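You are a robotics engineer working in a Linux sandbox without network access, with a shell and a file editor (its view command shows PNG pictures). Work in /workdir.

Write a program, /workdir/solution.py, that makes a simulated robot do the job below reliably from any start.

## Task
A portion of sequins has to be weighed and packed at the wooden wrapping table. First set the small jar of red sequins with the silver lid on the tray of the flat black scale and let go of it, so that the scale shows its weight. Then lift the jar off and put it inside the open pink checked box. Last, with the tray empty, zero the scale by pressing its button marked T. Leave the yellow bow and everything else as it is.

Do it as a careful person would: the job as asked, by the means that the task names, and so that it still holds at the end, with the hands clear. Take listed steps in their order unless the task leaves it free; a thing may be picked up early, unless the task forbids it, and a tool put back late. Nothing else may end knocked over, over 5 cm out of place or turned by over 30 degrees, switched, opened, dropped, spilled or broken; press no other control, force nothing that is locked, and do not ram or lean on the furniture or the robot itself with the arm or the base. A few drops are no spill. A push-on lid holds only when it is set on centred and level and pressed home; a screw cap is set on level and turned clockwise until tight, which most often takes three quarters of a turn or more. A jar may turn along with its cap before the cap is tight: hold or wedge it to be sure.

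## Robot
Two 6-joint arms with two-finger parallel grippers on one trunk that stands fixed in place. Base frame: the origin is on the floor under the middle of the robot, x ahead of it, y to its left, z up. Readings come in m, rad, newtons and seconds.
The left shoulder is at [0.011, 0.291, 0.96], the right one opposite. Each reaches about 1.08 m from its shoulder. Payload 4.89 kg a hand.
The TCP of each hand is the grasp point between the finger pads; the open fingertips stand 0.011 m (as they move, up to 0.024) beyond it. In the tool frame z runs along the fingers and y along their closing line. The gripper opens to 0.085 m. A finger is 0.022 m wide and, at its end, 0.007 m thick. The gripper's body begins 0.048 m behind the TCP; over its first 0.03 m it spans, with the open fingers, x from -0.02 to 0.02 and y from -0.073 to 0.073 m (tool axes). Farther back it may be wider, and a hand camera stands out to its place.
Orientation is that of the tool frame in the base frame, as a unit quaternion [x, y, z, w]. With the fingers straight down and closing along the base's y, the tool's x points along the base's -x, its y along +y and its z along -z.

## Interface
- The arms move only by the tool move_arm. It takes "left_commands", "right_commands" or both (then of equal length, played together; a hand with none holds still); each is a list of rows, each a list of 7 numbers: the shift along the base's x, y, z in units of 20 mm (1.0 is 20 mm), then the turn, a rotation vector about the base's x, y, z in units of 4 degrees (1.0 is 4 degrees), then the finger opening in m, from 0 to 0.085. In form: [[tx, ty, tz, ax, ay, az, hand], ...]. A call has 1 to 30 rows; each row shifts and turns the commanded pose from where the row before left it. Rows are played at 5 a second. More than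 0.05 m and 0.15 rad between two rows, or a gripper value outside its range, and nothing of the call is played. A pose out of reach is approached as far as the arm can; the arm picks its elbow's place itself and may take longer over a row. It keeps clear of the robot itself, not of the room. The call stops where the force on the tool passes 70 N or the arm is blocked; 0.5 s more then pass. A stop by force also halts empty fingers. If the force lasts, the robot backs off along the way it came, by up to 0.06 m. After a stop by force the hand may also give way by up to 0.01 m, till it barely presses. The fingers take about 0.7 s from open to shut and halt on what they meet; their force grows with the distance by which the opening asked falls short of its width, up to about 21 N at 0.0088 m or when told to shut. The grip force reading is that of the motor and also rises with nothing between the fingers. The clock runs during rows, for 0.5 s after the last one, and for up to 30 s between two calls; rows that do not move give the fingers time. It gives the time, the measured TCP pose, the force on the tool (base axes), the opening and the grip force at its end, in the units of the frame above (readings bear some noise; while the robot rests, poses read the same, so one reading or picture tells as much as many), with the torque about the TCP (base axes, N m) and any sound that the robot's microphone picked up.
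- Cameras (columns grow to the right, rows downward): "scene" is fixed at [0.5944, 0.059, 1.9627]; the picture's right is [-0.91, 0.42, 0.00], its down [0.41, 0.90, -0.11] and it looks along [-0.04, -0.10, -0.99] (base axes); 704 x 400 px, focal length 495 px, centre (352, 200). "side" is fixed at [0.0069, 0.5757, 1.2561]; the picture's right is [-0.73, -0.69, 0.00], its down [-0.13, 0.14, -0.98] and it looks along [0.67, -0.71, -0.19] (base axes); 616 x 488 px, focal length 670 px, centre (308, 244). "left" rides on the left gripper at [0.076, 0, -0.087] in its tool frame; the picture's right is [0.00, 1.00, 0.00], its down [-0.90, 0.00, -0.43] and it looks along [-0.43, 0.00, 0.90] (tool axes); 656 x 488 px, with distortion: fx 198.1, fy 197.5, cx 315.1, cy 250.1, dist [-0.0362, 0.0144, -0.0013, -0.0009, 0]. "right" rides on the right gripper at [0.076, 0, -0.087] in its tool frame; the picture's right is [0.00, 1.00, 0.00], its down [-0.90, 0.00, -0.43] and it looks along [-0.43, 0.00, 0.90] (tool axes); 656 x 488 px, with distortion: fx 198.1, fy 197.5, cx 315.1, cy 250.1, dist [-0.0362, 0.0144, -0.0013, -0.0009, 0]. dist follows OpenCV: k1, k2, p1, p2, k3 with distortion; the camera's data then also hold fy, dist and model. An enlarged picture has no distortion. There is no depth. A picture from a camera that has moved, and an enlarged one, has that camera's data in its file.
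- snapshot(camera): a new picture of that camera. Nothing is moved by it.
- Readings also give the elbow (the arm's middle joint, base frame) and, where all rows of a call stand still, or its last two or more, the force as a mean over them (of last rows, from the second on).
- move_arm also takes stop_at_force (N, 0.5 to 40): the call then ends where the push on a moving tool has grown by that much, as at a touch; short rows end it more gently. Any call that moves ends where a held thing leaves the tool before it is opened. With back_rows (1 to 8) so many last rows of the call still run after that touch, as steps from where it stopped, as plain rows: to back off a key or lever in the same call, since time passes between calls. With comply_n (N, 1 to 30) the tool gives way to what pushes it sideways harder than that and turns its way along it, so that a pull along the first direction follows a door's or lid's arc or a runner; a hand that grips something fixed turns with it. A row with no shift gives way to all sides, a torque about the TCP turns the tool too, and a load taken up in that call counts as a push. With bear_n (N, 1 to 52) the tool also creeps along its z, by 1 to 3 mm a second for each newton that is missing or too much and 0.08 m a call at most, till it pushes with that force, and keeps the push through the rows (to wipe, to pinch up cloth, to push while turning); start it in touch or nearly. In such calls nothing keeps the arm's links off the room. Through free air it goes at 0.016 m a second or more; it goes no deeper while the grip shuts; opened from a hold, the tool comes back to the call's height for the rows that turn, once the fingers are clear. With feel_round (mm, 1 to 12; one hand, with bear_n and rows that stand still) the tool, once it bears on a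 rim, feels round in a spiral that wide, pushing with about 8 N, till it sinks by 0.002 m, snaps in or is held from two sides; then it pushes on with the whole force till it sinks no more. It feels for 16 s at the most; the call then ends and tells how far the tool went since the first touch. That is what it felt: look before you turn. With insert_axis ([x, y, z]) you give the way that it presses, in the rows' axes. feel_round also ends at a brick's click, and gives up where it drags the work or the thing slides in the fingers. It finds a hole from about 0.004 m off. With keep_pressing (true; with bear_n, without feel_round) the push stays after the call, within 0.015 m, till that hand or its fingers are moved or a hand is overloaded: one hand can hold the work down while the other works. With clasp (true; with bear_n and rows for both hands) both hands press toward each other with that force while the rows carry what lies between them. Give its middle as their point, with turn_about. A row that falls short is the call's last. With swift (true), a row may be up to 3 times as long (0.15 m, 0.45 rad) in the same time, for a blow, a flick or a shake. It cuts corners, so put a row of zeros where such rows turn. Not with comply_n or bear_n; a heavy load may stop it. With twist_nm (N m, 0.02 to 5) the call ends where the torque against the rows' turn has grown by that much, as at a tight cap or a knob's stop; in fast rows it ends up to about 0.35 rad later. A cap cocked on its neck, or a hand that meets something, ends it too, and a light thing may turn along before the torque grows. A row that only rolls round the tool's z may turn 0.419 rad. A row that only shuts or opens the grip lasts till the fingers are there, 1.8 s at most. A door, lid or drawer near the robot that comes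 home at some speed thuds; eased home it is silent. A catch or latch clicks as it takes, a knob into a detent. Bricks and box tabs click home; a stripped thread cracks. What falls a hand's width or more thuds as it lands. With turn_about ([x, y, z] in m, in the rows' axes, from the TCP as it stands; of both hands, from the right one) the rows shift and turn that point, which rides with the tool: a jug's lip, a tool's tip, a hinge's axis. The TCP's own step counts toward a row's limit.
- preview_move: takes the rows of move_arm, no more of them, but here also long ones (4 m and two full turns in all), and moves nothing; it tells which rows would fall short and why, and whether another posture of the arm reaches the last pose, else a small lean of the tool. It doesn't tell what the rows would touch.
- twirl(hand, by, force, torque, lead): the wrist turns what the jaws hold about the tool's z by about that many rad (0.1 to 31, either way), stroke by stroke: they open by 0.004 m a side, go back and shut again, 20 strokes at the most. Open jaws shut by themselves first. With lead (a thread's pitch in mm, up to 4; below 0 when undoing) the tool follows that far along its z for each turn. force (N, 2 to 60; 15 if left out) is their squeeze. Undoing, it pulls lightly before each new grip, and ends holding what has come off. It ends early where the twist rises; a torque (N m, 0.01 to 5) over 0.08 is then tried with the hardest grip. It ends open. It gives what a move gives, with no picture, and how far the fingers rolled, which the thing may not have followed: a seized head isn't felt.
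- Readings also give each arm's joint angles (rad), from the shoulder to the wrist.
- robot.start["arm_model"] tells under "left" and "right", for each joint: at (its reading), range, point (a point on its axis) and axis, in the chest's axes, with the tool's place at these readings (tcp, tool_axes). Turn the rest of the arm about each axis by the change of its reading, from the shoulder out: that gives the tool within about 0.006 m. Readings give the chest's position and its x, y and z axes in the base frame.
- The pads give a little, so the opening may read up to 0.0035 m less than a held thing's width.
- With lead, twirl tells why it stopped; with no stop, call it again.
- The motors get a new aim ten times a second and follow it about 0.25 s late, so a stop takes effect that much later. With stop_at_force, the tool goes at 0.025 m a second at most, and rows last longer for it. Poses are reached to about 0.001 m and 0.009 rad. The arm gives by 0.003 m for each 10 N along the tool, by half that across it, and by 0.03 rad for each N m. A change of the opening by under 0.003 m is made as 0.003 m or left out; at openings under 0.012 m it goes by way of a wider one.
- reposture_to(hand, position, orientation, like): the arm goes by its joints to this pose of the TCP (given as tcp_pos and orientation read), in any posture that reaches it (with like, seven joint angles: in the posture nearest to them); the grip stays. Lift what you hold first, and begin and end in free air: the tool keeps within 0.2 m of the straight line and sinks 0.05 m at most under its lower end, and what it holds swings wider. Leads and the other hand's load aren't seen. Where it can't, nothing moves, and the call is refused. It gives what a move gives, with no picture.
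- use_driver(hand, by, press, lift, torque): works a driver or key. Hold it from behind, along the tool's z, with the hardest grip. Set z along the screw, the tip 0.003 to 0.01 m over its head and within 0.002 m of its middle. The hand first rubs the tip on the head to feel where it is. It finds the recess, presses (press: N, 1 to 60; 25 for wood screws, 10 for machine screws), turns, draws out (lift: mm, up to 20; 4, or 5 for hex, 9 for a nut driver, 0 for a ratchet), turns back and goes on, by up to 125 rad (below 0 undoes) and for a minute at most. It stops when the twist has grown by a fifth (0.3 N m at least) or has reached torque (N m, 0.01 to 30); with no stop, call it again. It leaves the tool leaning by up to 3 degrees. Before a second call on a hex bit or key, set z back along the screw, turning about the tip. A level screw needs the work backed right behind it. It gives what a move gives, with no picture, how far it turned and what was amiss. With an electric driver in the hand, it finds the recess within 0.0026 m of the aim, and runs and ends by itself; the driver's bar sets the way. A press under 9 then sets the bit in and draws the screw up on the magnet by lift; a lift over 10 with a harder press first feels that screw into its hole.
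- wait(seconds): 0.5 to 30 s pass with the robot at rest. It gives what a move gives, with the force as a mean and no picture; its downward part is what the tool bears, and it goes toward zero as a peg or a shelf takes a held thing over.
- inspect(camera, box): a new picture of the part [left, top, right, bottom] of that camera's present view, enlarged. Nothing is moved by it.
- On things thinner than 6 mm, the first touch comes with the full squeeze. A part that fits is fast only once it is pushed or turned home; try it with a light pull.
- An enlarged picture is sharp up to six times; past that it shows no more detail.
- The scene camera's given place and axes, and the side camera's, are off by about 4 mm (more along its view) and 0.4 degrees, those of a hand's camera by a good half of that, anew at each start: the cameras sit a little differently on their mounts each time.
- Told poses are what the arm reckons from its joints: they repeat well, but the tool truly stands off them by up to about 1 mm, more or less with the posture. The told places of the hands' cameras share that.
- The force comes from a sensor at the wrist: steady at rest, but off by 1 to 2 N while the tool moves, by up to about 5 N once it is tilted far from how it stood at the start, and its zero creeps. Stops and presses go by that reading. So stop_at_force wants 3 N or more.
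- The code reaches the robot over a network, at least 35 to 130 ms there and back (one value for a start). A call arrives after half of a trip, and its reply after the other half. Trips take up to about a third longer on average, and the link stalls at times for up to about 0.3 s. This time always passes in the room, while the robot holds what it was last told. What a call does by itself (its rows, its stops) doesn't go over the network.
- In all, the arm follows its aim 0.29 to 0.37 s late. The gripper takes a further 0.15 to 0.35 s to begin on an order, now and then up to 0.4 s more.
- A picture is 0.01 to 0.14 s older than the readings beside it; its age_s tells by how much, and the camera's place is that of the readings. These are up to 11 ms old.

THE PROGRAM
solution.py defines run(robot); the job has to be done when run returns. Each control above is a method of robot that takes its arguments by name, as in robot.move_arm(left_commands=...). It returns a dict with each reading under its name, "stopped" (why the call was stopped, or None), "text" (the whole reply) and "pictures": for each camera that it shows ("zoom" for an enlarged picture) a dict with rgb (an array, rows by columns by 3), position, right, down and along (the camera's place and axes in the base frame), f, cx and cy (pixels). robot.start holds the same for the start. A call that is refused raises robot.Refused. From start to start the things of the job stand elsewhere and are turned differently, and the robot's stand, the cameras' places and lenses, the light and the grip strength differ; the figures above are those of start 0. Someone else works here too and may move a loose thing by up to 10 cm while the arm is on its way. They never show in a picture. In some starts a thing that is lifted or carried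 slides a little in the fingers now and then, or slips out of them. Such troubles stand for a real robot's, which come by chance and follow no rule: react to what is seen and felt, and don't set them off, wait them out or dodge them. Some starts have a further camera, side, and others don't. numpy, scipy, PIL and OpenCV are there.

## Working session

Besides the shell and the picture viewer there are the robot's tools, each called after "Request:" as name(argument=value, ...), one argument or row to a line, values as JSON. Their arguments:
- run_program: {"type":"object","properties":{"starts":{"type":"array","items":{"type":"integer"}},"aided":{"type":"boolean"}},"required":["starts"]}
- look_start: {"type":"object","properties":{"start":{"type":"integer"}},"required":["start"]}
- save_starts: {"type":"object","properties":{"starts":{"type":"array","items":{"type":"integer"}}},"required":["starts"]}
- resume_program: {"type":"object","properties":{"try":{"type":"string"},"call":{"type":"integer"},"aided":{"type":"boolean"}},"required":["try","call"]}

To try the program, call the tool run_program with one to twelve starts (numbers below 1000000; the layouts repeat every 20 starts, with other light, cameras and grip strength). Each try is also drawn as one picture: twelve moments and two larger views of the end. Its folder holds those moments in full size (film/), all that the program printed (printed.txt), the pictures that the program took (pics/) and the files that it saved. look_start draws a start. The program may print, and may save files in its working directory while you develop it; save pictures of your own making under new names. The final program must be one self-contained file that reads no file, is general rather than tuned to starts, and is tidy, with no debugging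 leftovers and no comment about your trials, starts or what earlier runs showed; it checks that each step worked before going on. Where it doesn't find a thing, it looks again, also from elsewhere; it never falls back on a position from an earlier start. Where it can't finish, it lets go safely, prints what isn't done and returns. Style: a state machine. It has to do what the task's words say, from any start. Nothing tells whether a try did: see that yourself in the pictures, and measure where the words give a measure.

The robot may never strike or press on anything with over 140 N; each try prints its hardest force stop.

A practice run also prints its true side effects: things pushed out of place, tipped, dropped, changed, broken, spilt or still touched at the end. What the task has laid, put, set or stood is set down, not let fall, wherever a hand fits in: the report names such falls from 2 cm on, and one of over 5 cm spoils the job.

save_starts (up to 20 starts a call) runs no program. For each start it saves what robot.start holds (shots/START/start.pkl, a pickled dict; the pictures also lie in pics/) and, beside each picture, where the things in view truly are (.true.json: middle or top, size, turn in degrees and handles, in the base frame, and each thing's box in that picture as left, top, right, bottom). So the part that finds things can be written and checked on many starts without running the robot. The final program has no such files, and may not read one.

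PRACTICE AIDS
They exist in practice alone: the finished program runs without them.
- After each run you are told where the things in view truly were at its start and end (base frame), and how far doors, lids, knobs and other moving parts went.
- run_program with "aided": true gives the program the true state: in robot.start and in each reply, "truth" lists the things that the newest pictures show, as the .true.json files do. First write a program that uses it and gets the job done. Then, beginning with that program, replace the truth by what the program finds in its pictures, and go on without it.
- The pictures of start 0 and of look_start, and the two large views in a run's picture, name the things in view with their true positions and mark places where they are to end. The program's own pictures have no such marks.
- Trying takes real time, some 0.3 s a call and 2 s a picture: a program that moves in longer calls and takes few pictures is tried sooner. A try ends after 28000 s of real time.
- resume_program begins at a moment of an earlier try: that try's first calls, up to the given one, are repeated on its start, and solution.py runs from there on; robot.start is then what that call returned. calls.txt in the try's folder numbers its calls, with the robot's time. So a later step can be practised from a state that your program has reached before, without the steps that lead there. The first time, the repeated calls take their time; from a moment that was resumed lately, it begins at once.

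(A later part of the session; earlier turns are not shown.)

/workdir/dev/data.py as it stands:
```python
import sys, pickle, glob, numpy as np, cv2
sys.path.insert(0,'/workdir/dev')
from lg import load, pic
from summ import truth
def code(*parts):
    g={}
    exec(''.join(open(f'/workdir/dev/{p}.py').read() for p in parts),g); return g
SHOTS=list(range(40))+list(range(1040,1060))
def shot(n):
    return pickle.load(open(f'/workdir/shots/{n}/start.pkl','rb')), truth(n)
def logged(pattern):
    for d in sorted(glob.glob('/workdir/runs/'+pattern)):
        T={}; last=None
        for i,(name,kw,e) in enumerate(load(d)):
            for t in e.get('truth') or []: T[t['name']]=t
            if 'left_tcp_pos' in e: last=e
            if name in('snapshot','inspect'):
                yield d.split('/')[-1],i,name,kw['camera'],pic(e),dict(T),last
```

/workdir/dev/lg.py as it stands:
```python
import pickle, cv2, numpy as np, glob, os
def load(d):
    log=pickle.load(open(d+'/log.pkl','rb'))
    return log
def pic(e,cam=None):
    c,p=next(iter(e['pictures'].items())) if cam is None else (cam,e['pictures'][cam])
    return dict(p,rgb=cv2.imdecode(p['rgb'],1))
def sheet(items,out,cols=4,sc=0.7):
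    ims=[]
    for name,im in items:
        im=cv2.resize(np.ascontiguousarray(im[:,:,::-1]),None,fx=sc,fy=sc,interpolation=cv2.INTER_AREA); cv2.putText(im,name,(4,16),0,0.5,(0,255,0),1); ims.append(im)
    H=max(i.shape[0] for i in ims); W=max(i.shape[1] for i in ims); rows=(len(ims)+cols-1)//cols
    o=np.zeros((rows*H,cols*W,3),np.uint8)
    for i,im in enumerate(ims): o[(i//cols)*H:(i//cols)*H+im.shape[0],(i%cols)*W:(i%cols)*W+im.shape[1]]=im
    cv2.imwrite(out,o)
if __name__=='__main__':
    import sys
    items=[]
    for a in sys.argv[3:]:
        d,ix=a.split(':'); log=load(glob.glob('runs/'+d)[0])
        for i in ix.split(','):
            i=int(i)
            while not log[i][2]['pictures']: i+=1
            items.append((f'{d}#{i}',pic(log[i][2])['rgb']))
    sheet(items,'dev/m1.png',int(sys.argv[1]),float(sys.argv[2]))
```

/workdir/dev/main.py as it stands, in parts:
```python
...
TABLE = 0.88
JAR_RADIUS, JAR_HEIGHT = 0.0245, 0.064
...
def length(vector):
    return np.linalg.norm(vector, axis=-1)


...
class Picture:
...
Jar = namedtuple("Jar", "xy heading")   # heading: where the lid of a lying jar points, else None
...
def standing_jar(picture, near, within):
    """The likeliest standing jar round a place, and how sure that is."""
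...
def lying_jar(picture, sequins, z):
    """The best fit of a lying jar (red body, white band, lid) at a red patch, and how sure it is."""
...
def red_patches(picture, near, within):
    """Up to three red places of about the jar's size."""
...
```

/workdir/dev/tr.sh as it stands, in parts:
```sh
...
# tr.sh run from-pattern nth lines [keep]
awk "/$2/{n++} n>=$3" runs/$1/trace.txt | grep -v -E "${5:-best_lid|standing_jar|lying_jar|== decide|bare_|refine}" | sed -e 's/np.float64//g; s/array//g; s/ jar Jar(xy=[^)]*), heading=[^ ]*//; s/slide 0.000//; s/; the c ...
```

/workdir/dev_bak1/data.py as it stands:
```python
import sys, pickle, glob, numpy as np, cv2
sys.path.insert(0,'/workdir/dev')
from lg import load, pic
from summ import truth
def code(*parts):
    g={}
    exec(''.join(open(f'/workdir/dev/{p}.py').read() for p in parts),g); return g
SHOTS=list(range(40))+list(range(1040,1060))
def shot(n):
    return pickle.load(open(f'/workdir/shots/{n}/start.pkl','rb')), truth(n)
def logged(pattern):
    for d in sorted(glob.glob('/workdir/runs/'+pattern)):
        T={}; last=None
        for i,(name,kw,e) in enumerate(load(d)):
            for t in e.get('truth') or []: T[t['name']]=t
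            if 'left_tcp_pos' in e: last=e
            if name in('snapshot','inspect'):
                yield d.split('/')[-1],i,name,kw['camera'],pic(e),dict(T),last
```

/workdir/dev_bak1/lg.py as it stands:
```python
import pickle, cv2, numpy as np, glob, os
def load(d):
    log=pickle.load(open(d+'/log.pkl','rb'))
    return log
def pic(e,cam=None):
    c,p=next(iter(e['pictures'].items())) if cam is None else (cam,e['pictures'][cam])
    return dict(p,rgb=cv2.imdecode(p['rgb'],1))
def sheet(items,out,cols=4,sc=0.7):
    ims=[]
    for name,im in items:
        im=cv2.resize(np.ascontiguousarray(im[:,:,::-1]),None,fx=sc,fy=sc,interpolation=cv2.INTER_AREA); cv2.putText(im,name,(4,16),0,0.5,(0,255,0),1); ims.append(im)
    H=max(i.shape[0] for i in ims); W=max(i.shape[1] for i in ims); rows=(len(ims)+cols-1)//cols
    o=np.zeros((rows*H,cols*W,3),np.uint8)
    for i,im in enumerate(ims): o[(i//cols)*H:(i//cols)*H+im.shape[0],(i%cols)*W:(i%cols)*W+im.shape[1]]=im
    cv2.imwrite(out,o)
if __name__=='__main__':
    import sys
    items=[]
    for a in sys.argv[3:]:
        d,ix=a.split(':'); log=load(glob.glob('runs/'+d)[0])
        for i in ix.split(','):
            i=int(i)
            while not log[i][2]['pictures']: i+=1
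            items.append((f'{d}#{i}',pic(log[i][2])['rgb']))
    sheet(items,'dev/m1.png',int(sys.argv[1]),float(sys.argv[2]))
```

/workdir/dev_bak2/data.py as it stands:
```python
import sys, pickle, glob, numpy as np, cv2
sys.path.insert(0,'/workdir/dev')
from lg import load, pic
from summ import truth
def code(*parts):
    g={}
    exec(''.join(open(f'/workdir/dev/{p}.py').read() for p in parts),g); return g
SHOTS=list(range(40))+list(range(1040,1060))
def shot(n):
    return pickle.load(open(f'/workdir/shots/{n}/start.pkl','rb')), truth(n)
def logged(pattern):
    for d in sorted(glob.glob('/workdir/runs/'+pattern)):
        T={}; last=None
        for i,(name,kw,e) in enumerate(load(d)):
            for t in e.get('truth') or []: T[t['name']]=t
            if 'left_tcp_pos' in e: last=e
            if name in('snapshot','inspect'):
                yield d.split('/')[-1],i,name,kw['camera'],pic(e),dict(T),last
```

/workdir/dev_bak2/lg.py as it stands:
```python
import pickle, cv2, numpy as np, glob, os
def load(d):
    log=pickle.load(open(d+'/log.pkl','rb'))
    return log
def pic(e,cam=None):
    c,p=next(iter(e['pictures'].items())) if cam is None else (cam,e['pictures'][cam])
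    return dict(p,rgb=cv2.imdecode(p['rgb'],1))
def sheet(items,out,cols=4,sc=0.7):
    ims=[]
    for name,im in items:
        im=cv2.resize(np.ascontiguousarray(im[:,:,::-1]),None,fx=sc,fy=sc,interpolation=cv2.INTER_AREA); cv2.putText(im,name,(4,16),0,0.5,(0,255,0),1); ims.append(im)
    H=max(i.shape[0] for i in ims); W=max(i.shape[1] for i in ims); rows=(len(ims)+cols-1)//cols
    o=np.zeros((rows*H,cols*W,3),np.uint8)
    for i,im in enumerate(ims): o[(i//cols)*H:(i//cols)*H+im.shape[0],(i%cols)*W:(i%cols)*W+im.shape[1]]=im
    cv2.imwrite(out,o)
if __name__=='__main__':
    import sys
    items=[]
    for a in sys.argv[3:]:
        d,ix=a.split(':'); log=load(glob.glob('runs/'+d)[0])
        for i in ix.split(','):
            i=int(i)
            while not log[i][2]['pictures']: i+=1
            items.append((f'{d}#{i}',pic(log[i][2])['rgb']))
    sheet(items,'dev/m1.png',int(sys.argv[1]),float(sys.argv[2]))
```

Request:
run_program(
  starts=[19,27,40,41,42,43,44,45,46,48,49,50],
  aided=true,
)

```text
start 19: the program ran to its end; ended at 122 s after 102 calls; force stops 0; side effects: none; picture: runs/011_start19/film.png
truly, at the start (base frame, m): sequin jar middle [0.623, 0.064, 0.912], turned -122.0 degrees; postal scale pan top [0.768, 0.22, 0.898], turned -90.0 degrees; bow box middle [0.631, -0.139, 0.935], turned -9.0 degrees; postal scale tare button middle [0.664, 0.165, 0.899], slid to -0.0 (shut 0.0, open 0.002); glue stick middle [0.61, 0.39, 0.928], turned 90.0 degrees; envelope middle [0.631, -0.142, 0.889], turned -10.0 degrees; envelope middle [0.635, -0.138, 0.885], turned -8.0 degrees
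truly, at the end (base frame, m): sequin jar middle [0.636, -0.132, 0.923], turned 77.0 degrees; postal scale pan top [0.768, 0.22, 0.898], turned -90.0 degrees; bow box middle [0.631, -0.139, 0.935], turned -9.0 degrees; postal scale tare button middle [0.664, 0.165, 0.899], slid to -0.0 (shut 0.0, open 0.002); glue stick middle [0.61, 0.39, 0.928], turned 90.0 degrees; wooden plaque middle [0.58, -0.55, 0.889], turned 90.0 degrees; lid middle [0.63, 0.65, 0.979], turned 90.0 degrees; brush glass middle [0.65, 0.53, 0.926], turned 90.0 degrees; paste jar middle [0.63, 0.65, 0.931], turned 90.0 degrees; paint bottle middle [0.404, -0.857, 1.249], turned 179.0 degrees; paint bottle middle [0.463, -0.852, 1.249], turned 179.0 degrees; paint bottle middle [0.304, -0.861, 1.249], turned 174.0 degrees; paint bottle middle [0.518, -0.861, 1.249], turned -173.0 degrees; paint bottle middle [0.252, -0.854, 1.249], turned 179.0 degrees
truly, parts that move: postal scale tare button slides from 0 (shut) to 2 (open) mm: -0 at the start, -0 to 1.6 on the way, -0 at the end; spare keys drawer slides from 0 (shut) to 105 (open) mm: 0 at the start, 0 to 0 on the way, 0 at the end; corks drawer slides from 0 (shut) to 105 (open) mm: 0 at the start, 0 to 0 on the way, 0 at the end; bumpers drawer slides from 0 (shut) to 105 (open) mm: 0 at the start, 0 to 0 on the way, 0 at the end; springs drawer slides from 0 (shut) to 105 (open) mm: -0 at the start, -0 to -0 on the way, -0 at the end; bulbs drawer slides from 0 (shut) to 105 (open) mm: 0 at the start, 0 to 0 on the way, 0 at the end; cable ties drawer slides from 0 (shut) to 105 (open) mm: 0 at the start, 0 to 0 on the way, 0 at the end; hand vacuum power button slides from 0 (shut) to 2 (open) mm: -0 at the start, -0 to -0 on the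 way, -0 at the end
Jar weighed and packed, scale zeroed.
sur sea app app gra car set wit wei app app gra car car* car* car* set wit tar fin

start 27: the program ran to its end; ended at 104 s after 93 calls; force stops 0; side effects: none; picture: runs/011_start27/film.png
truly, at the start (base frame, m): sequin jar middle [0.555, 0.289, 0.912], turned 31.0 degrees; postal scale pan top [0.768, 0.27, 0.898], turned -90.0 degrees; bow box middle [0.655, -0.079, 0.935], turned -99.0 degrees; postal scale tare button middle [0.664, 0.215, 0.899], slid to -0.0 (shut 0.0, open 0.002); glue stick middle [0.61, 0.44, 0.928], turned 90.0 degrees; lid middle [0.63, 0.7, 0.979], turned 90.0 degrees; brush glass middle [0.65, 0.58, 0.926], turned 90.0 degrees; paste jar middle [0.63, 0.7, 0.931], turned 90.0 degrees; art brush middle [0.79, 0.52, 0.885], turned 100.0 degrees; postal scale middle [0.75, 0.27, 0.889], turned -90.0 degrees
truly, at the end (base frame, m): sequin jar middle [0.657, -0.076, 0.923], turned 71.0 degrees; postal scale pan top [0.768, 0.27, 0.898], turned -90.0 degrees; bow box middle [0.655, -0.079, 0.935], turned -99.0 degrees; postal scale tare button middle [0.664, 0.215, 0.899], slid to -0.0 (shut 0.0, open 0.002); glue stick middle [0.61, 0.44, 0.928], turned 90.0 degrees; wooden plaque middle [0.58, -0.5, 0.889], turned 90.0 degrees; brush glass middle [0.65, 0.58, 0.926], turned 90.0 degrees
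truly, parts that move: postal scale tare button slides from 0 (shut) to 2 (open) mm: -0 at the start, -0 to 1.5 on the way, -0 at the end; pegs drawer slides from 0 (shut) to 105 (open) mm: 0 at the start, 0 to 0 on the way, 0 at the end; chains drawer slides from 0 (shut) to 105 (open) mm: -0 at the start, -0 to -0 on the way, -0 at the end; bumpers drawer slides from 0 (shut) to 105 (open) mm: 0 at the start, 0 to 0 on the way, 0 at the end; rivets drawer slides from 0 (shut) to 105 (open) mm: 0 at the start, 0 to 0 on the way, 0 at the end; corks drawer slides from 0 (shut) to 105 (open) mm: 0 at the start, 0 to 0 on the way, 0 at the end; dowels drawer slides from 0 (shut) to 105 (open) mm: 0 at the start, 0 to 0 on the way, 0 at the end; spare keys drawer slides from 0 (shut) to 105 (open) mm: 0 at the start, 0 to 0 on the way, 0 at the end
Jar weighed and packed, scale zeroed.
sur sea app app app gra car set wit wei app gra car set wit tar fin

start 40: the program ran to its end; ended at 120 s after 96 calls; force stops 0; side effects: none; picture: runs/011_start40/film.png
truly, at the start (base frame, m): sequin jar middle [0.556, -0.107, 0.912], turned 125.0 degrees; postal scale pan top [0.768, 0.17, 0.898], turned -90.0 degrees; bow box middle [0.725, -0.213, 0.935], turned -3.0 degrees; postal scale tare button middle [0.664, 0.115, 0.899], slid to -0.0 (shut 0.0, open 0.002); glue stick middle [0.61, 0.34, 0.928], turned 90.0 degrees
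truly, at the end (base frame, m): sequin jar middle [0.751, -0.205, 0.923], turned 96.0 degrees; postal scale pan top [0.768, 0.17, 0.898], turned -90.0 degrees; bow box middle [0.725, -0.213, 0.935], turned -3.0 degrees; postal scale tare button middle [0.664, 0.115, 0.899], slid to -0.0 (shut 0.0, open 0.002); lid middle [0.63, 0.6, 0.979], turned 90.0 degrees; glue stick middle [0.61, 0.34, 0.928], turned 90.0 degrees; brush glass middle [0.65, 0.48, 0.926], turned 90.0 degrees; wooden plaque middle [0.58, -0.6, 0.889], turned 90.0 degrees; paste jar middle [0.63, 0.6, 0.931], turned 90.0 degrees
truly, parts that move: postal scale tare button slides from 0 (shut) to 2 (open) mm: -0 at the start, -0 to 1.6 on the way, -0 at the end; rivets drawer slides from 0 (shut) to 105 (open) mm: 0 at the start, 0 to 0 on the way, 0 at the end; spare keys drawer slides from 0 (shut) to 105 (open) mm: 0 at the start, 0 to 0 on the way, 0 at the end; chains drawer slides from 0 (shut) to 105 (open) mm: -0 at the start, -0 to -0 on the way, -0 at the end; corks drawer slides from 0 (shut) to 105 (open) mm: 0 at the start, 0 to 0 on the way, 0 at the end; dowels drawer slides from 0 (shut) to 105 (open) mm: 0 at the start, 0 to 0 on the way, 0 at the end; clips drawer slides from 0 (shut) to 105 (open) mm: 0 at the start, 0 to 0 on the way, 0 at the end; bulbs drawer slides from 0 (shut) to 105 (open) mm: 0 at the start, 0 to 0 on the way, 0 at the end
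Jar weighed and packed, scale zeroed.
sur sea app gra car set wit wei app gra car set wit tar fin

start 41: the program ran to its end; ended at 116 s after 98 calls; force stops 0; side effects: none; picture: runs/011_start41/film.png
truly, at the start (base frame, m): sequin jar middle [0.585, -0.073, 0.912], turned 24.0 degrees; postal scale pan top [0.768, 0.17, 0.898], turned -90.0 degrees; bow box middle [0.655, -0.291, 0.935], turned 48.0 degrees; postal scale tare button middle [0.664, 0.115, 0.899], slid to -0.0 (shut 0.0, open 0.002); glue stick middle [0.61, 0.34, 0.928], turned 90.0 degrees; postal scale middle [0.75, 0.17, 0.889], turned -90.0 degrees; brush glass middle [0.65, 0.48, 0.926], turned 90.0 degrees
truly, at the end (base frame, m): sequin jar middle [0.674, -0.267, 0.923], turned 20.0 degrees; postal scale pan top [0.768, 0.17, 0.898], turned -90.0 degrees; bow box middle [0.655, -0.291, 0.935], turned 48.0 degrees; postal scale tare button middle [0.664, 0.115, 0.899], slid to -0.0 (shut 0.0, open 0.002); lid middle [0.63, 0.6, 0.979], turned 90.0 degrees; glue stick middle [0.61, 0.34, 0.928], turned 90.0 degrees; brush glass middle [0.65, 0.48, 0.926], turned 90.0 degrees; wooden plaque middle [0.58, -0.6, 0.889], turned 90.0 degrees; paste jar middle [0.63, 0.6, 0.931], turned 90.0 degrees; envelope middle [0.657, -0.292, 0.889], turned 47.0 degrees; envelope middle [0.657, -0.287, 0.885], turned 48.0 degrees
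truly, parts that move: postal scale tare button slides from 0 (shut) to 2 (open) mm: -0 at the start, -0 to 1.5 on the way, -0 at the end; spare keys drawer slides from 0 (shut) to 105 (open) mm: 0 at the start, 0 to 0 on the way, 0 at the end; rivets drawer slides from 0 (shut) to 105 (open) mm: 0 at the start, 0 to 0 on the way, 0 at the end; staples drawer slides from 0 (shut) to 105 (open) mm: 0 at the start, 0 to 0 on the way, 0 at the end; clips drawer slides from 0 (shut) to 105 (open) mm: 0 at the start, 0 to 0 on the way, 0 at the end; pegs drawer slides from 0 (shut) to 105 (open) mm: 0 at the start, 0 to 0 on the way, 0 at the end; dowels drawer slides from 0 (shut) to 105 (open) mm: 0 at the start, 0 to 0 on the way, 0 at the end; chains drawer slides from 0 (shut) to 105 (open) mm: -0 at the start, -0 to -0 on the way, -0 at the end
Jar weighed and packed, scale zeroed.
sur sea app gra car set wit wei app gra car car set wit tar fin

start 42: the program ran to its end; ended at 108 s after 95 calls; force stops 0; side effects: none; picture: runs/011_start42/film.png
truly, at the start (base frame, m): sequin jar middle [0.591, 0.145, 0.912], turned -107.0 degrees; postal scale pan top [0.768, 0.22, 0.898], turned -90.0 degrees; bow box middle [0.682, -0.287, 0.935], turned 147.0 degrees; postal scale tare button middle [0.664, 0.165, 0.899], slid to -0.0 (shut 0.0, open 0.002); glue stick middle [0.61, 0.39, 0.928], turned 90.0 degrees; postal scale middle [0.75, 0.22, 0.889], turned -90.0 degrees
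truly, at the end (base frame, m): sequin jar middle [0.705, -0.296, 0.923], turned -57.0 degrees; postal scale pan top [0.768, 0.22, 0.898], turned -90.0 degrees; bow box middle [0.682, -0.287, 0.935], turned 147.0 degrees; postal scale tare button middle [0.664, 0.165, 0.899], slid to -0.0 (shut 0.0, open 0.002); glue stick middle [0.61, 0.39, 0.928], turned 90.0 degrees; wooden plaque middle [0.58, -0.55, 0.889], turned 90.0 degrees; lid middle [0.63, 0.65, 0.979], turned 90.0 degrees; brush glass middle [0.65, 0.53, 0.926], turned 90.0 degrees; paste jar middle [0.63, 0.65, 0.931], turned 90.0 degrees; envelope middle [0.678, -0.286, 0.885], turned 148.0 degrees; envelope middle [0.683, -0.284, 0.889], turned 146.0 degrees
truly, parts that move: postal scale tare button slides from 0 (shut) to 2 (open) mm: -0 at the start, -0 to 1.6 on the way, -0 at the end; pegs drawer slides from 0 (shut) to 105 (open) mm: 0 at the start, 0 to 0 on the way, 0 at the end; chains drawer slides from 0 (shut) to 105 (open) mm: -0 at the start, -0 to -0 on the way, -0 at the end; rivets drawer slides from 0 (shut) to 105 (open) mm: 0 at the start, 0 to 0 on the way, 0 at the end; dowels drawer slides from 0 (shut) to 105 (open) mm: 0 at the start, 0 to 0 on the way, 0 at the end; bumpers drawer slides from 0 (shut) to 105 (open) mm: 0 at the start, 0 to 0 on the way, 0 at the end; corks drawer slides from 0 (shut) to 105 (open) mm: 0 at the start, 0 to 0 on the way, 0 at the end; clips drawer slides from 0 (shut) to 105 (open) mm: 0 at the start, 0 to 0 on the way, 0 at the end
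Jar weighed and packed, scale zeroed.
sur sea app app gra car set wit wei app gra car set wit tar fin

start 43: the program ran to its end; ended at 109 s after 94 calls; force stops 0; side effects: none; picture: runs/011_start43/film.png
truly, at the start (base frame, m): sequin jar middle [0.66, 0.083, 0.912], turned -100.0 degrees; postal scale pan top [0.768, 0.22, 0.898], turned -90.0 degrees; bow box middle [0.702, -0.185, 0.935], turned 78.0 degrees; postal scale tare button middle [0.664, 0.165, 0.899], slid to -0.0 (shut 0.0, open 0.002); glue stick middle [0.61, 0.39, 0.928], turned 90.0 degrees
truly, at the end (base frame, m): sequin jar middle [0.697, -0.207, 0.923], turned -45.0 degrees; postal scale pan top [0.768, 0.22, 0.898], turned -90.0 degrees; bow box middle [0.702, -0.185, 0.935], turned 78.0 degrees; postal scale tare button middle [0.664, 0.165, 0.899], slid to -0.0 (shut 0.0, open 0.002); glue stick middle [0.61, 0.39, 0.928], turned 90.0 degrees; wooden plaque middle [0.58, -0.55, 0.889], turned 90.0 degrees; lid middle [0.63, 0.65, 0.979], turned 90.0 degrees; brush glass middle [0.65, 0.53, 0.926], turned 90.0 degrees; paste jar middle [0.63, 0.65, 0.931], turned 90.0 degrees; paint bottle middle [0.404, -0.857, 1.249], turned 179.0 degrees; paint bottle middle [0.463, -0.852, 1.249], turned 179.0 degrees; paint bottle middle [0.304, -0.861, 1.249], turned 174.0 degrees; paint bottle middle [0.518, -0.861, 1.249], turned -173.0 degrees; paint bottle middle [0.252, -0.854, 1.249], turned 179.0 degrees
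truly, parts that move: postal scale tare button slides from 0 (shut) to 2 (open) mm: -0 at the start, -0 to 1.6 on the way, -0 at the end; rivets drawer slides from 0 (shut) to 105 (open) mm: 0 at the start, 0 to 0 on the way, 0 at the end; spare keys drawer slides from 0 (shut) to 105 (open) mm: 0 at the start, 0 to 0 on the way, 0 at the end; clips drawer slides from 0 (shut) to 105 (open) mm: 0 at the start, 0 to 0 on the way, 0 at the end; pegs drawer slides from 0 (shut) to 105 (open) mm: 0 at the start, 0 to 0 on the way, 0 at the end; bulbs drawer slides from 0 (shut) to 105 (open) mm: 0 at the start, 0 to 0 on the way, 0 at the end; springs drawer slides from 0 (shut) to 105 (open) mm: -0 at the start, -0 to -0 on the way, -0 at the end; cable ties drawer slides from 0 (shut) to 105 (open) mm: 0 at the start, 0 to 0 on the way, 0 at the end
Jar weighed and packed, scale zeroed.
sur sea app app gra car set wit wei app gra car set wit tar fin

start 44: the program ran to its end; ended at 169 s after 126 calls; force stops 0; side effects: none; picture: runs/011_start44/film.png
truly, at the start (base frame, m): sequin jar middle [0.741, -0.062, 0.912], turned -176.0 degrees; postal scale pan top [0.768, 0.17, 0.898], turned -90.0 degrees; bow box middle [0.752, -0.273, 0.935], turned 0.0 degrees; postal scale tare button middle [0.664, 0.115, 0.899], slid to -0.0 (shut 0.0, open 0.002)
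truly, at the end (base frame, m): sequin jar middle [0.756, -0.276, 0.923], turned 92.0 degrees; postal scale pan top [0.768, 0.17, 0.898], turned -90.0 degrees; bow box middle [0.752, -0.273, 0.935], turned 0.0 degrees; postal scale tare button middle [0.664, 0.115, 0.899], slid to -0.0 (shut 0.0, open 0.002); lid middle [0.63, 0.6, 0.979], turned 90.0 degrees; glue stick middle [0.61, 0.34, 0.928], turned 90.0 degrees; brush glass middle [0.65, 0.48, 0.926], turned 90.0 degrees; wooden plaque middle [0.58, -0.6, 0.889], turned 90.0 degrees; paste jar middle [0.63, 0.6, 0.931], turned 90.0 degrees
truly, parts that move: postal scale tare button slides from 0 (shut) to 2 (open) mm: -0 at the start, -0 to 1.7 on the way, -0 at the end; spare keys drawer slides from 0 (shut) to 105 (open) mm: 0 at the start, 0 to 0 on the way, 0 at the end; staples drawer slides from 0 (shut) to 105 (open) mm: 0 at the start, 0 to 0 on the way, 0 at the end; rivets drawer slides from 0 (shut) to 105 (open) mm: 0 at the start, 0 to 0 on the way, 0 at the end; screw eyes drawer slides from 0 (shut) to 105 (open) mm: 0 at the start, 0 to 0 on the way, 0 at the end; clips drawer slides from 0 (shut) to 105 (open) mm: 0 at the start, 0 to 0 on the way, 0 at the end; hearts drawer slides from 0 (shut) to 105 (open) mm: -0 at the start, -0 to -0 on the way, -0 at the end; pom poms drawer slides from 0 (shut) to 105 (open) mm: 0 at the start, 0 to 0 on the way, 0 at the end
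Jar weighed and packed, scale zeroed.
sur sea app app app gra car set wit wei app gra car wit app gra car car* set wit app gra car set wit tar fin

start 45: the program ran to its end; ended at 114 s after 97 calls; force stops 0; side effects: none; picture: runs/011_start45/film.png
truly, at the start (base frame, m): sequin jar middle [0.679, -0.046, 0.912], turned 83.0 degrees; postal scale pan top [0.768, 0.22, 0.898], turned -90.0 degrees; bow box middle [0.649, -0.278, 0.935], turned 59.0 degrees; postal scale tare button middle [0.664, 0.165, 0.899], slid to -0.0 (shut 0.0, open 0.002); envelope middle [0.652, -0.279, 0.889], turned 58.0 degrees; envelope middle [0.65, -0.274, 0.885], turned 60.0 degrees; glue stick middle [0.61, 0.39, 0.928], turned 90.0 degrees
truly, at the end (base frame, m): sequin jar middle [0.634, -0.302, 0.923], turned 102.0 degrees; postal scale pan top [0.768, 0.22, 0.898], turned -90.0 degrees; bow box middle [0.649, -0.278, 0.935], turned 59.0 degrees; postal scale tare button middle [0.664, 0.165, 0.899], slid to -0.0 (shut 0.0, open 0.002); glue stick middle [0.61, 0.39, 0.928], turned 90.0 degrees; wooden plaque middle [0.58, -0.55, 0.889], turned 90.0 degrees; brush glass middle [0.65, 0.53, 0.926], turned 90.0 degrees; paint bottle middle [0.404, -0.857, 1.249], turned 179.0 degrees; paint bottle middle [0.463, -0.852, 1.249], turned 179.0 degrees; envelope middle [0.652, -0.279, 0.889], turned 58.0 degrees; envelope middle [0.65, -0.274, 0.885], turned 60.0 degrees; paint bottle middle [0.518, -0.861, 1.249], turned -173.0 degrees
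truly, parts that move: postal scale tare button slides from 0 (shut) to 2 (open) mm: -0 at the start, -0 to 1.7 on the way, -0 at the end; spare keys drawer slides from 0 (shut) to 105 (open) mm: 0 at the start, 0 to 0 on the way, 0 at the end; staples drawer slides from 0 (shut) to 105 (open) mm: 0 at the start, 0 to 0 on the way, 0 at the end; hearts drawer slides from 0 (shut) to 105 (open) mm: -0 at the start, -0 to -0 on the way, -0 at the end; rivets drawer slides from 0 (shut) to 105 (open) mm: 0 at the start, 0 to 0 on the way, 0 at the end; clips drawer slides from 0 (shut) to 105 (open) mm: 0 at the start, 0 to 0 on the way, 0 at the end; pegs drawer slides from 0 (shut) to 105 (open) mm: 0 at the start, 0 to 0 on the way, 0 at the end; dowels drawer slides from 0 (shut) to 105 (open) mm: 0 at the start, 0 to 0 on the way, 0 at the end
Jar weighed and packed, scale zeroed.
sur sea app app gra car set wit wei app gra car set wit tar fin

start 46: the program ran to its end; ended at 140 s after 125 calls; force stops 0; side effects: none; picture: runs/011_start46/film.png
truly, at the start (base frame, m): sequin jar middle [0.583, 0.175, 0.912], turned 105.0 degrees; postal scale pan top [0.768, 0.27, 0.898], turned -90.0 degrees; bow box middle [0.674, -0.118, 0.935], turned 103.0 degrees; postal scale tare button middle [0.664, 0.215, 0.899], slid to -0.0 (shut 0.0, open 0.002); glue stick middle [0.61, 0.44, 0.928], turned 90.0 degrees; brush glass middle [0.65, 0.58, 0.926], turned 90.0 degrees; lid middle [0.63, 0.7, 0.979], turned 90.0 degrees; paste jar middle [0.63, 0.7, 0.931], turned 90.0 degrees; postal scale middle [0.75, 0.27, 0.889], turned -90.0 degrees
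truly, at the end (base frame, m): sequin jar middle [0.683, -0.135, 0.923], turned 173.0 degrees; postal scale pan top [0.768, 0.27, 0.898], turned -90.0 degrees; bow box middle [0.674, -0.118, 0.935], turned 103.0 degrees; postal scale tare button middle [0.664, 0.215, 0.899], slid to -0.0 (shut 0.0, open 0.002); glue stick middle [0.61, 0.44, 0.928], turned 90.0 degrees; wooden plaque middle [0.58, -0.5, 0.889], turned 90.0 degrees; brush glass middle [0.65, 0.58, 0.926], turned 90.0 degrees; lid middle [0.63, 0.7, 0.979], turned 90.0 degrees; paste jar middle [0.63, 0.7, 0.931], turned 90.0 degrees
truly, parts that move: postal scale tare button slides from 0 (shut) to 2 (open) mm: -0 at the start, -0 to 1.5 on the way, -0 at the end; pegs drawer slides from 0 (shut) to 105 (open) mm: 0 at the start, 0 to 0 on the way, 0 at the end; chains drawer slides from 0 (shut) to 105 (open) mm: -0 at the start, -0 to -0 on the way, -0 at the end; corks drawer slides from 0 (shut) to 105 (open) mm: 0 at the start, 0 to 0 on the way, 0 at the end; dowels drawer slides from 0 (shut) to 105 (open) mm: 0 at the start, 0 to 0 on the way, 0 at the end; bumpers drawer slides from 0 (shut) to 105 (open) mm: 0 at the start, 0 to 0 on the way, 0 at the end; rivets drawer slides from 0 (shut) to 105 (open) mm: 0 at the start, 0 to 0 on the way, 0 at the end; spare keys drawer slides from 0 (shut) to 105 (open) mm: 0 at the start, 0 to 0 on the way, 0 at the end
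Jar weighed and packed, scale zeroed.
sur sea app app gra car car* set wit app gra car car* set wit wei app gra car car* car wit app gra car set wit tar fin

start 48: the program ran to its end; ended at 111 s after 89 calls; force stops 0; side effects: none; picture: runs/011_start48/film.png
truly, at the start (base frame, m): sequin jar middle [0.76, 0.075, 0.912], turned -105.0 degrees; postal scale pan top [0.768, 0.22, 0.898], turned -90.0 degrees; bow box middle [0.707, -0.218, 0.935], turned 172.0 degrees; postal scale tare button middle [0.664, 0.165, 0.899], slid to -0.0 (shut 0.0, open 0.002); envelope middle [0.707, -0.215, 0.889], turned 170.0 degrees; envelope middle [0.703, -0.219, 0.885], turned 172.0 degrees
truly, at the end (base frame, m): sequin jar middle [0.688, -0.21, 0.923], turned -26.0 degrees; postal scale pan top [0.768, 0.22, 0.898], turned -90.0 degrees; bow box middle [0.707, -0.218, 0.935], turned 172.0 degrees; postal scale tare button middle [0.664, 0.165, 0.899], slid to -0.0 (shut 0.0, open 0.002); glue stick middle [0.61, 0.39, 0.928], turned 90.0 degrees; wooden plaque middle [0.58, -0.55, 0.889], turned 90.0 degrees; brush glass middle [0.65, 0.53, 0.926], turned 90.0 degrees
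truly, parts that move: postal scale tare button slides from 0 (shut) to 2 (open) mm: -0 at the start, -0 to 1.7 on the way, -0 at the end; rivets drawer slides from 0 (shut) to 105 (open) mm: 0 at the start, 0 to 0 on the way, 0 at the end; spare keys drawer slides from 0 (shut) to 105 (open) mm: 0 at the start, 0 to 0 on the way, 0 at the end; clips drawer slides from 0 (shut) to 105 (open) mm: 0 at the start, 0 to 0 on the way, 0 at the end; staples drawer slides from 0 (shut) to 105 (open) mm: 0 at the start, 0 to 0 on the way, 0 at the end; pegs drawer slides from 0 (shut) to 105 (open) mm: 0 at the start, 0 to 0 on the way, 0 at the end; dowels drawer slides from 0 (shut) to 105 (open) mm: 0 at the start, 0 to 0 on the way, 0 at the end; knobs drawer slides from 0 (shut) to 105 (open) mm: 0 at the start, 0 to 0 on the way, 0 at the end
Jar weighed and packed, scale zeroed.
sur sea app gra car set wit wei app gra car set wit tar fin

start 49: the program ran to its end; ended at 108 s after 95 calls; force stops 0; side effects: none; picture: runs/011_start49/film.png
truly, at the start (base frame, m): sequin jar middle [0.662, 0.006, 0.912], turned 105.0 degrees; postal scale pan top [0.768, 0.22, 0.898], turned -90.0 degrees; bow box middle [0.641, -0.164, 0.935], turned 96.0 degrees; postal scale tare button middle [0.664, 0.165, 0.899], slid to -0.0 (shut 0.0, open 0.002); glue stick middle [0.61, 0.39, 0.928], turned 90.0 degrees
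truly, at the end (base frame, m): sequin jar middle [0.646, -0.16, 0.923], turned -106.0 degrees; postal scale pan top [0.768, 0.22, 0.898], turned -90.0 degrees; bow box middle [0.641, -0.164, 0.935], turned 96.0 degrees; postal scale tare button middle [0.664, 0.165, 0.899], slid to -0.0 (shut 0.0, open 0.002); glue stick middle [0.61, 0.39, 0.928], turned 90.0 degrees; wooden plaque middle [0.58, -0.55, 0.889], turned 90.0 degrees; lid middle [0.63, 0.65, 0.979], turned 90.0 degrees; brush glass middle [0.65, 0.53, 0.926], turned 90.0 degrees; paste jar middle [0.63, 0.65, 0.931], turned 90.0 degrees; paint bottle middle [0.404, -0.857, 1.249], turned 179.0 degrees; paint bottle middle [0.463, -0.852, 1.249], turned 179.0 degrees; paint bottle middle [0.304, -0.861, 1.249], turned 174.0 degrees; paint bottle middle [0.518, -0.861, 1.249], turned -173.0 degrees; paint bottle middle [0.252, -0.854, 1.249], turned 179.0 degrees
truly, parts that move: postal scale tare button slides from 0 (shut) to 2 (open) mm: -0 at the start, -0 to 1.7 on the way, -0 at the end; spare keys drawer slides from 0 (shut) to 105 (open) mm: 0 at the start, 0 to 0 on the way, 0 at the end; staples drawer slides from 0 (shut) to 105 (open) mm: 0 at the start, 0 to 0 on the way, 0 at the end; rivets drawer slides from 0 (shut) to 105 (open) mm: 0 at the start, 0 to 0 on the way, 0 at the end; clips drawer slides from 0 (shut) to 105 (open) mm: 0 at the start, 0 to 0 on the way, 0 at the end; pegs drawer slides from 0 (shut) to 105 (open) mm: 0 at the start, 0 to 0 on the way, 0 at the end; chains drawer slides from 0 (shut) to 105 (open) mm: -0 at the start, -0 to -0 on the way, -0 at the end; dowels drawer slides from 0 (shut) to 105 (open) mm: 0 at the start, 0 to 0 on the way, 0 at the end
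Jar weighed and packed, scale zeroed.
sur sea app app gra car car set wit wei app gra car car set wit tar fin

start 50: the program ran to its end; ended at 120 s after 108 calls; force stops 0; side effects: none; picture: runs/011_start50/film.png
truly, at the start (base frame, m): sequin jar middle [0.593, 0.027, 0.912], turned 6.0 degrees; postal scale pan top [0.768, 0.22, 0.898], turned -90.0 degrees; bow box middle [0.626, -0.28, 0.935], turned 9.0 degrees; postal scale tare button middle [0.664, 0.165, 0.899], slid to -0.0 (shut 0.0, open 0.002)
truly, at the end (base frame, m): sequin jar middle [0.651, -0.28, 0.923], turned -116.0 degrees; postal scale pan top [0.768, 0.22, 0.898], turned -90.0 degrees; bow box middle [0.626, -0.28, 0.935], turned 9.0 degrees; postal scale tare button middle [0.664, 0.165, 0.899], slid to -0.0 (shut 0.0, open 0.002); glue stick middle [0.61, 0.39, 0.928], turned 90.0 degrees; wooden plaque middle [0.58, -0.55, 0.889], turned 90.0 degrees; lid middle [0.63, 0.65, 0.979], turned 90.0 degrees; brush glass middle [0.65, 0.53, 0.926], turned 90.0 degrees; paste jar middle [0.63, 0.65, 0.931], turned 90.0 degrees; envelope middle [0.627, -0.283, 0.889], turned 7.0 degrees; envelope middle [0.63, -0.278, 0.885], turned 9.0 degrees
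truly, parts that move: postal scale tare button slides from 0 (shut) to 2 (open) mm: -0 at the start, -0 to 1.7 on the way, -0 at the end; spare keys drawer slides from 0 (shut) to 105 (open) mm: 0 at the start, 0 to 0 on the way, 0 at the end; rivets drawer slides from 0 (shut) to 105 (open) mm: 0 at the start, 0 to 0 on the way, 0 at the end; staples drawer slides from 0 (shut) to 105 (open) mm: 0 at the start, 0 to 0 on the way, 0 at the end; clips drawer slides from 0 (shut) to 105 (open) mm: 0 at the start, 0 to 0 on the way, 0 at the end; pegs drawer slides from 0 (shut) to 105 (open) mm: 0 at the start, 0 to 0 on the way, 0 at the end; dowels drawer slides from 0 (shut) to 105 (open) mm: 0 at the start, 0 to 0 on the way, 0 at the end; chains drawer slides from 0 (shut) to 105 (open) mm: -0 at the start, -0 to -0 on the way, -0 at the end
Jar weighed and packed, scale zeroed.
sur sea app app app app gra car set wit wei app gra car car set wit tar fin
```

```bash
cd /workdir && for s in 44 46 19; do echo "--- $s"; awk '/== weigh/{n++} n>=1' runs/011_start$s/trace.txt | awk '/== carry/{m++} m>=1' | awk '/== tare/{exit} {print}' | grep -E "== (carry|set|with)|#" | sed -e 's/np.float64//g; s/array//g; s/ jar Jar(xy=[^)]*), heading=[^ ]*//; s/slide 0.000//; s/; the c.*//; s/stopped in row/STOP/; s/the force on the tool changed.*/force/; s/ move t=/ t=/; s/ F=\[[^]]*\]//; s/ op=0.048[0-9]*//; s/ t=[0-9.]*//' | cut -c1-130 | head -24; done
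```

```text
--- 44
== carry  
   #53 r n=1 p=[0.7837, 0.164, 0.9462] ([0.782, 0.161, 0.941], 0)  
   #55 r n=8 p=[0.7661, 0.1053, 0.9478] ([0.764, 0.103, 0.943], 1)  
   #57 r n=4 p=[0.7617, 0.0682, 0.9466] ([0.759, 0.066, 0.942], 0)  
   #59 r n=2 p=[0.7594, 0.0485, 0.9473] ([0.757, 0.047, 0.942], 0)  
   #61 r n=2 p=[0.7577, 0.0275, 0.9469] ([0.755, 0.025, 0.942], 0)  
   #63 r n=5 p=[0.7576, -0.0298, 0.9472] ([0.755, -0.032, 0.942], 0)  
   #65 r n=4 p=[0.758, -0.0675, 1.0065] ([0.755, -0.069, 1.001], 1)  
   #68 r n=4 p=[0.7596, -0.0937, 1.0772] op=0.0232 ([0.763, -0.1, 0.913], 1) thud STOP 4 (right hand): the held thing left the too
== withdraw  
   #69 r n=2 p=[0.7596, -0.0936, 1.0771] op=0.0851 ([0.763, -0.099, 0.912], 0)  
   #70 r n=1 p=[0.7595, -0.0934, 1.0771] op=0.0851 ([0.763, -0.099, 0.912], 0)  
   #72 r n=30 p=[0.7427, -0.109, 1.0544] op=0.0851 ([0.763, -0.099, 0.912], 0)  
   #73 r n=7 p=[0.7667, -0.0982, 1.0084] op=0.0851 ([0.763, -0.099, 0.912], 0)  
   #75 r n=2 p=[0.7606, -0.1018, 0.9669] op=0.0851 ([0.763, -0.099, 0.912], 0)  
   #77 r n=1 p=[0.7606, -0.0991, 0.9666] op=0.0851 ([0.763, -0.099, 0.912], 0)  
   #78 r n=12 p=[0.7608, -0.0994, 0.9179] op=0.0851 ([0.763, -0.099, 0.912], 0)  
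   #80 r n=2 p=[0.7609, -0.0992, 0.9184] ([0.761, -0.099, 0.912], 1)  
== carry  
   #82 r n=7 p=[0.7608, -0.0994, 1.0765] op=0.0475 ([0.761, -0.099, 1.051], 1)  
== carry slide 0.018 
== set_down slide 0.018 
   #84 r n=30 p=[0.7612, -0.0996, 0.9444] op=0.0475 ([0.761, -0.099, 0.919], 1)  
   #85 r n=4 p=[0.7613, -0.0997, 0.9377] op=0.0475 ([0.761, -0.099, 0.912], 1)  STOP 4 (right hand): force
--- 46
== carry  
   #64 l n=1 p=[0.748, 0.2623, 0.9467] op=0.0469 ([0.752, 0.262, 0.942], 0)  
== carry slide 0.008 
   #66 l n=1 p=[0.7481, 0.2619, 0.9553] op=0.0469 ([0.752, 0.262, 0.95], 0)  
   #68 l n=7 p=[0.7172, 0.2133, 0.9552] op=0.0469 ([0.721, 0.215, 0.95], 0)  
== carry  
   #70 l n=1 p=[0.7173, 0.2135, 0.9468] op=0.0469 ([0.721, 0.215, 0.942], 0)  
   #72 l n=7 p=[0.7067, 0.178, 0.9477] op=0.0469 ([0.71, 0.18, 0.943], 0)  
   #74 l n=3 p=[0.7027, 0.1541, 0.9463] op=0.0465 ([0.705, 0.157, 0.937], 1)  
   #76 l n=2 p=[0.6995, 0.1351, 0.947] op=0.0465 ([0.702, 0.138, 0.938], 1)  
   #78 l n=5 p=[0.6929, 0.0791, 0.9469] op=0.0465 ([0.695, 0.083, 0.938], 1)  
   #80 l n=4 p=[0.6879, 0.0383, 1.0136] op=0.036 ([0.694, 0.062, 0.912], 0)  STOP 4 (left hand): the held thing left the tool
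== withdraw  
   #81 l n=2 p=[0.688, 0.0384, 1.0133] op=0.0851 ([0.694, 0.062, 0.912], 0)  
   #82 l n=1 p=[0.688, 0.0384, 1.0133] op=0.0851 ([0.694, 0.062, 0.912], 0)  
   #84 l n=7 p=[0.6903, 0.0593, 1.0074] op=0.0851 ([0.694, 0.062, 0.912], 0)  
   #86 l n=2 p=[0.6914, 0.0589, 0.9671] op=0.0851 ([0.694, 0.062, 0.912], 0)  
   #88 l n=1 p=[0.6909, 0.0594, 0.9666] op=0.0851 ([0.694, 0.062, 0.912], 0)  
   #89 l n=12 p=[0.6905, 0.059, 0.9178] op=0.0851 ([0.694, 0.062, 0.912], 0)  
   #91 l n=2 p=[0.6905, 0.059, 0.9181] op=0.0476 ([0.692, 0.062, 0.912], 0)  
== carry  
   #93 l n=1 p=[0.6905, 0.0589, 0.9279] op=0.0476 ([0.692, 0.062, 0.922], 0)  
   #95 l n=9 p=[0.6662, 0.0355, 1.0045] op=0.0476 ([0.668, 0.039, 0.998], 0)  
   #98 l n=4 p=[0.6624, 0.018, 1.077] op=0.0476 ([0.664, 0.021, 1.071], 0)  
--- 19
== carry  
   #59 l n=1 p=[0.7108, 0.2485, 0.9474] ([0.711, 0.248, 0.943], 0)  
   #61 l n=10 p=[0.7279, 0.195, 0.9471] ([0.728, 0.195, 0.936], 1)  
== carry slide 0.008 
   #63 l n=1 p=[0.7281, 0.195, 0.9548] ([0.728, 0.195, 0.943], 1)  
   #65 l n=10 p=[0.715, 0.1395, 0.955] ([0.715, 0.139, 0.943], 1)  
   #67 l n=2 p=[0.7105, 0.1229, 0.9545] ([0.711, 0.123, 0.943], 1)  
   #69 l n=2 p=[0.7054, 0.1031, 0.9555] ([0.706, 0.103, 0.944], 1)  
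== carry slide 0.008 
   #71 l n=1 p=[0.7056, 0.1035, 0.9554] ([0.706, 0.103, 0.944], 1)  
   #73 l n=5 p=[0.6998, 0.0806, 0.9542] ([0.7, 0.08, 0.943], 1)  
   #75 l n=9 p=[0.6886, 0.0398, 1.085] ([0.688, 0.04, 1.073], 1)  
   #78 l n=14 p=[0.6355, -0.1317, 1.0853] ([0.635, -0.132, 1.074], 1)  
== carry slide 0.008 
== set_down slide 0.008 
   #81 l n=30 p=[0.6362, -0.1317, 0.9534] ([0.636, -0.132, 0.942], 1)  
   #82 l n=8 p=[0.6366, -0.132, 0.9343] ([0.636, -0.132, 0.923], 0)  STOP 7 (left hand): force
== withdraw slide 0.008 
   #84 l n=2 p=[0.6365, -0.1319, 0.9343] op=0.0852 ([0.636, -0.132, 0.923], 0)  
   #85 l n=5 p=[0.6359, -0.1314, 1.0175] op=0.0852 ([0.636, -0.132, 0.923], 0)  
```

```bash
cd /workdir && cat > dev/t12.py <<'EOF'
import sys; sys.path.insert(0,'/workdir/dev')
from data import *
g=code('p0','p1','p2'); globals().update(g)
np.set_printoptions(precision=2,suppress=True,linewidth=200)
rows=[]
if sys.argv[1]=='shots':
  for n in SHOTS:
    s,T=shot(n); P=Picture(s['pictures']['scene']); c=np.array(T['sequin jar']['centre'][:2])
    st=standing_jar(P,(0.7,0),(0.19,0.55))
    ly=[lying_jar(P,xy,TABLE+JAR_RADIUS) for xy in red_patches(P,(0.7,0),(0.19,0.55))]
    l=max([x[0] for x in ly],default=0)
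    rows.append((st[0],length(st[1].xy-c),l))
    if st[0]<0.55 or rows[-1][1]>0.02 or l>0.3: print(n,np.array(rows[-1]))
else:
  S=pickle.load(open('/workdir/dev/set.pkl','rb'))
  S=[s for s in S if s['fresh'] and s['jar'].get('tilt',0)<5 and s['name']=='snapshot' and min(s['last']['left_opening'],s['last']['right_opening'])>0.08][::2]
  for s in S:
    P=Picture(dict(s['pic'],rgb=cv2.imdecode(s['pic']['rgb'],1)), s['cam']!='scene'); c=np.array(s['jar']['centre'])
    ly=[lying_jar(P,xy,c[2]-0.0075) for xy in red_patches(P,c[:2],0.12)]
    l=max([x[0] for x in ly],default=0)
    st=standing_jar(P,c[:2],0.12) if l>0.3 else (1,Jar(c[:2],None))
    rows.append((st[0],length(st[1].xy-c[:2]),l))
    if l>0.3: print(s['run'],s['i'],s['cam'],np.array(rows[-1]))
print(len(rows)); print(np.percentile(rows,[0,5,50,95,100],axis=0))
EOF
(python3 dev/t12.py shots > /tmp/a.txt 2>&1 &  python3 dev/t12.py set > /tmp/b.txt 2>&1; wait); tail -20 /tmp/a.txt; tail -25 /tmp/b.txt
```

```text
1 [0.89 0.01 0.31]
2 [0.99 0.01 0.4 ]
4 [0.97 0.   0.36]
9 [1.   0.01 0.68]
13 [1.02 0.01 0.51]
16 [0.9  0.   0.55]
36 [1.  0.  0.5]
1045 [1.03 0.   0.35]
1053 [0.98 0.   0.31]
60
[[0.89 0.   0.  ]
 [0.92 0.   0.  ]
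 [1.   0.01 0.08]
 [1.05 0.01 0.5 ]
 [1.06 0.02 0.68]]
008_start5 81 left [0.69 0.   0.41]
251
[[0.69 0.   0.  ]
 [1.   0.   0.  ]
 [1.   0.   0.  ]
 [1.   0.   0.11]
 [1.   0.   0.41]]
```

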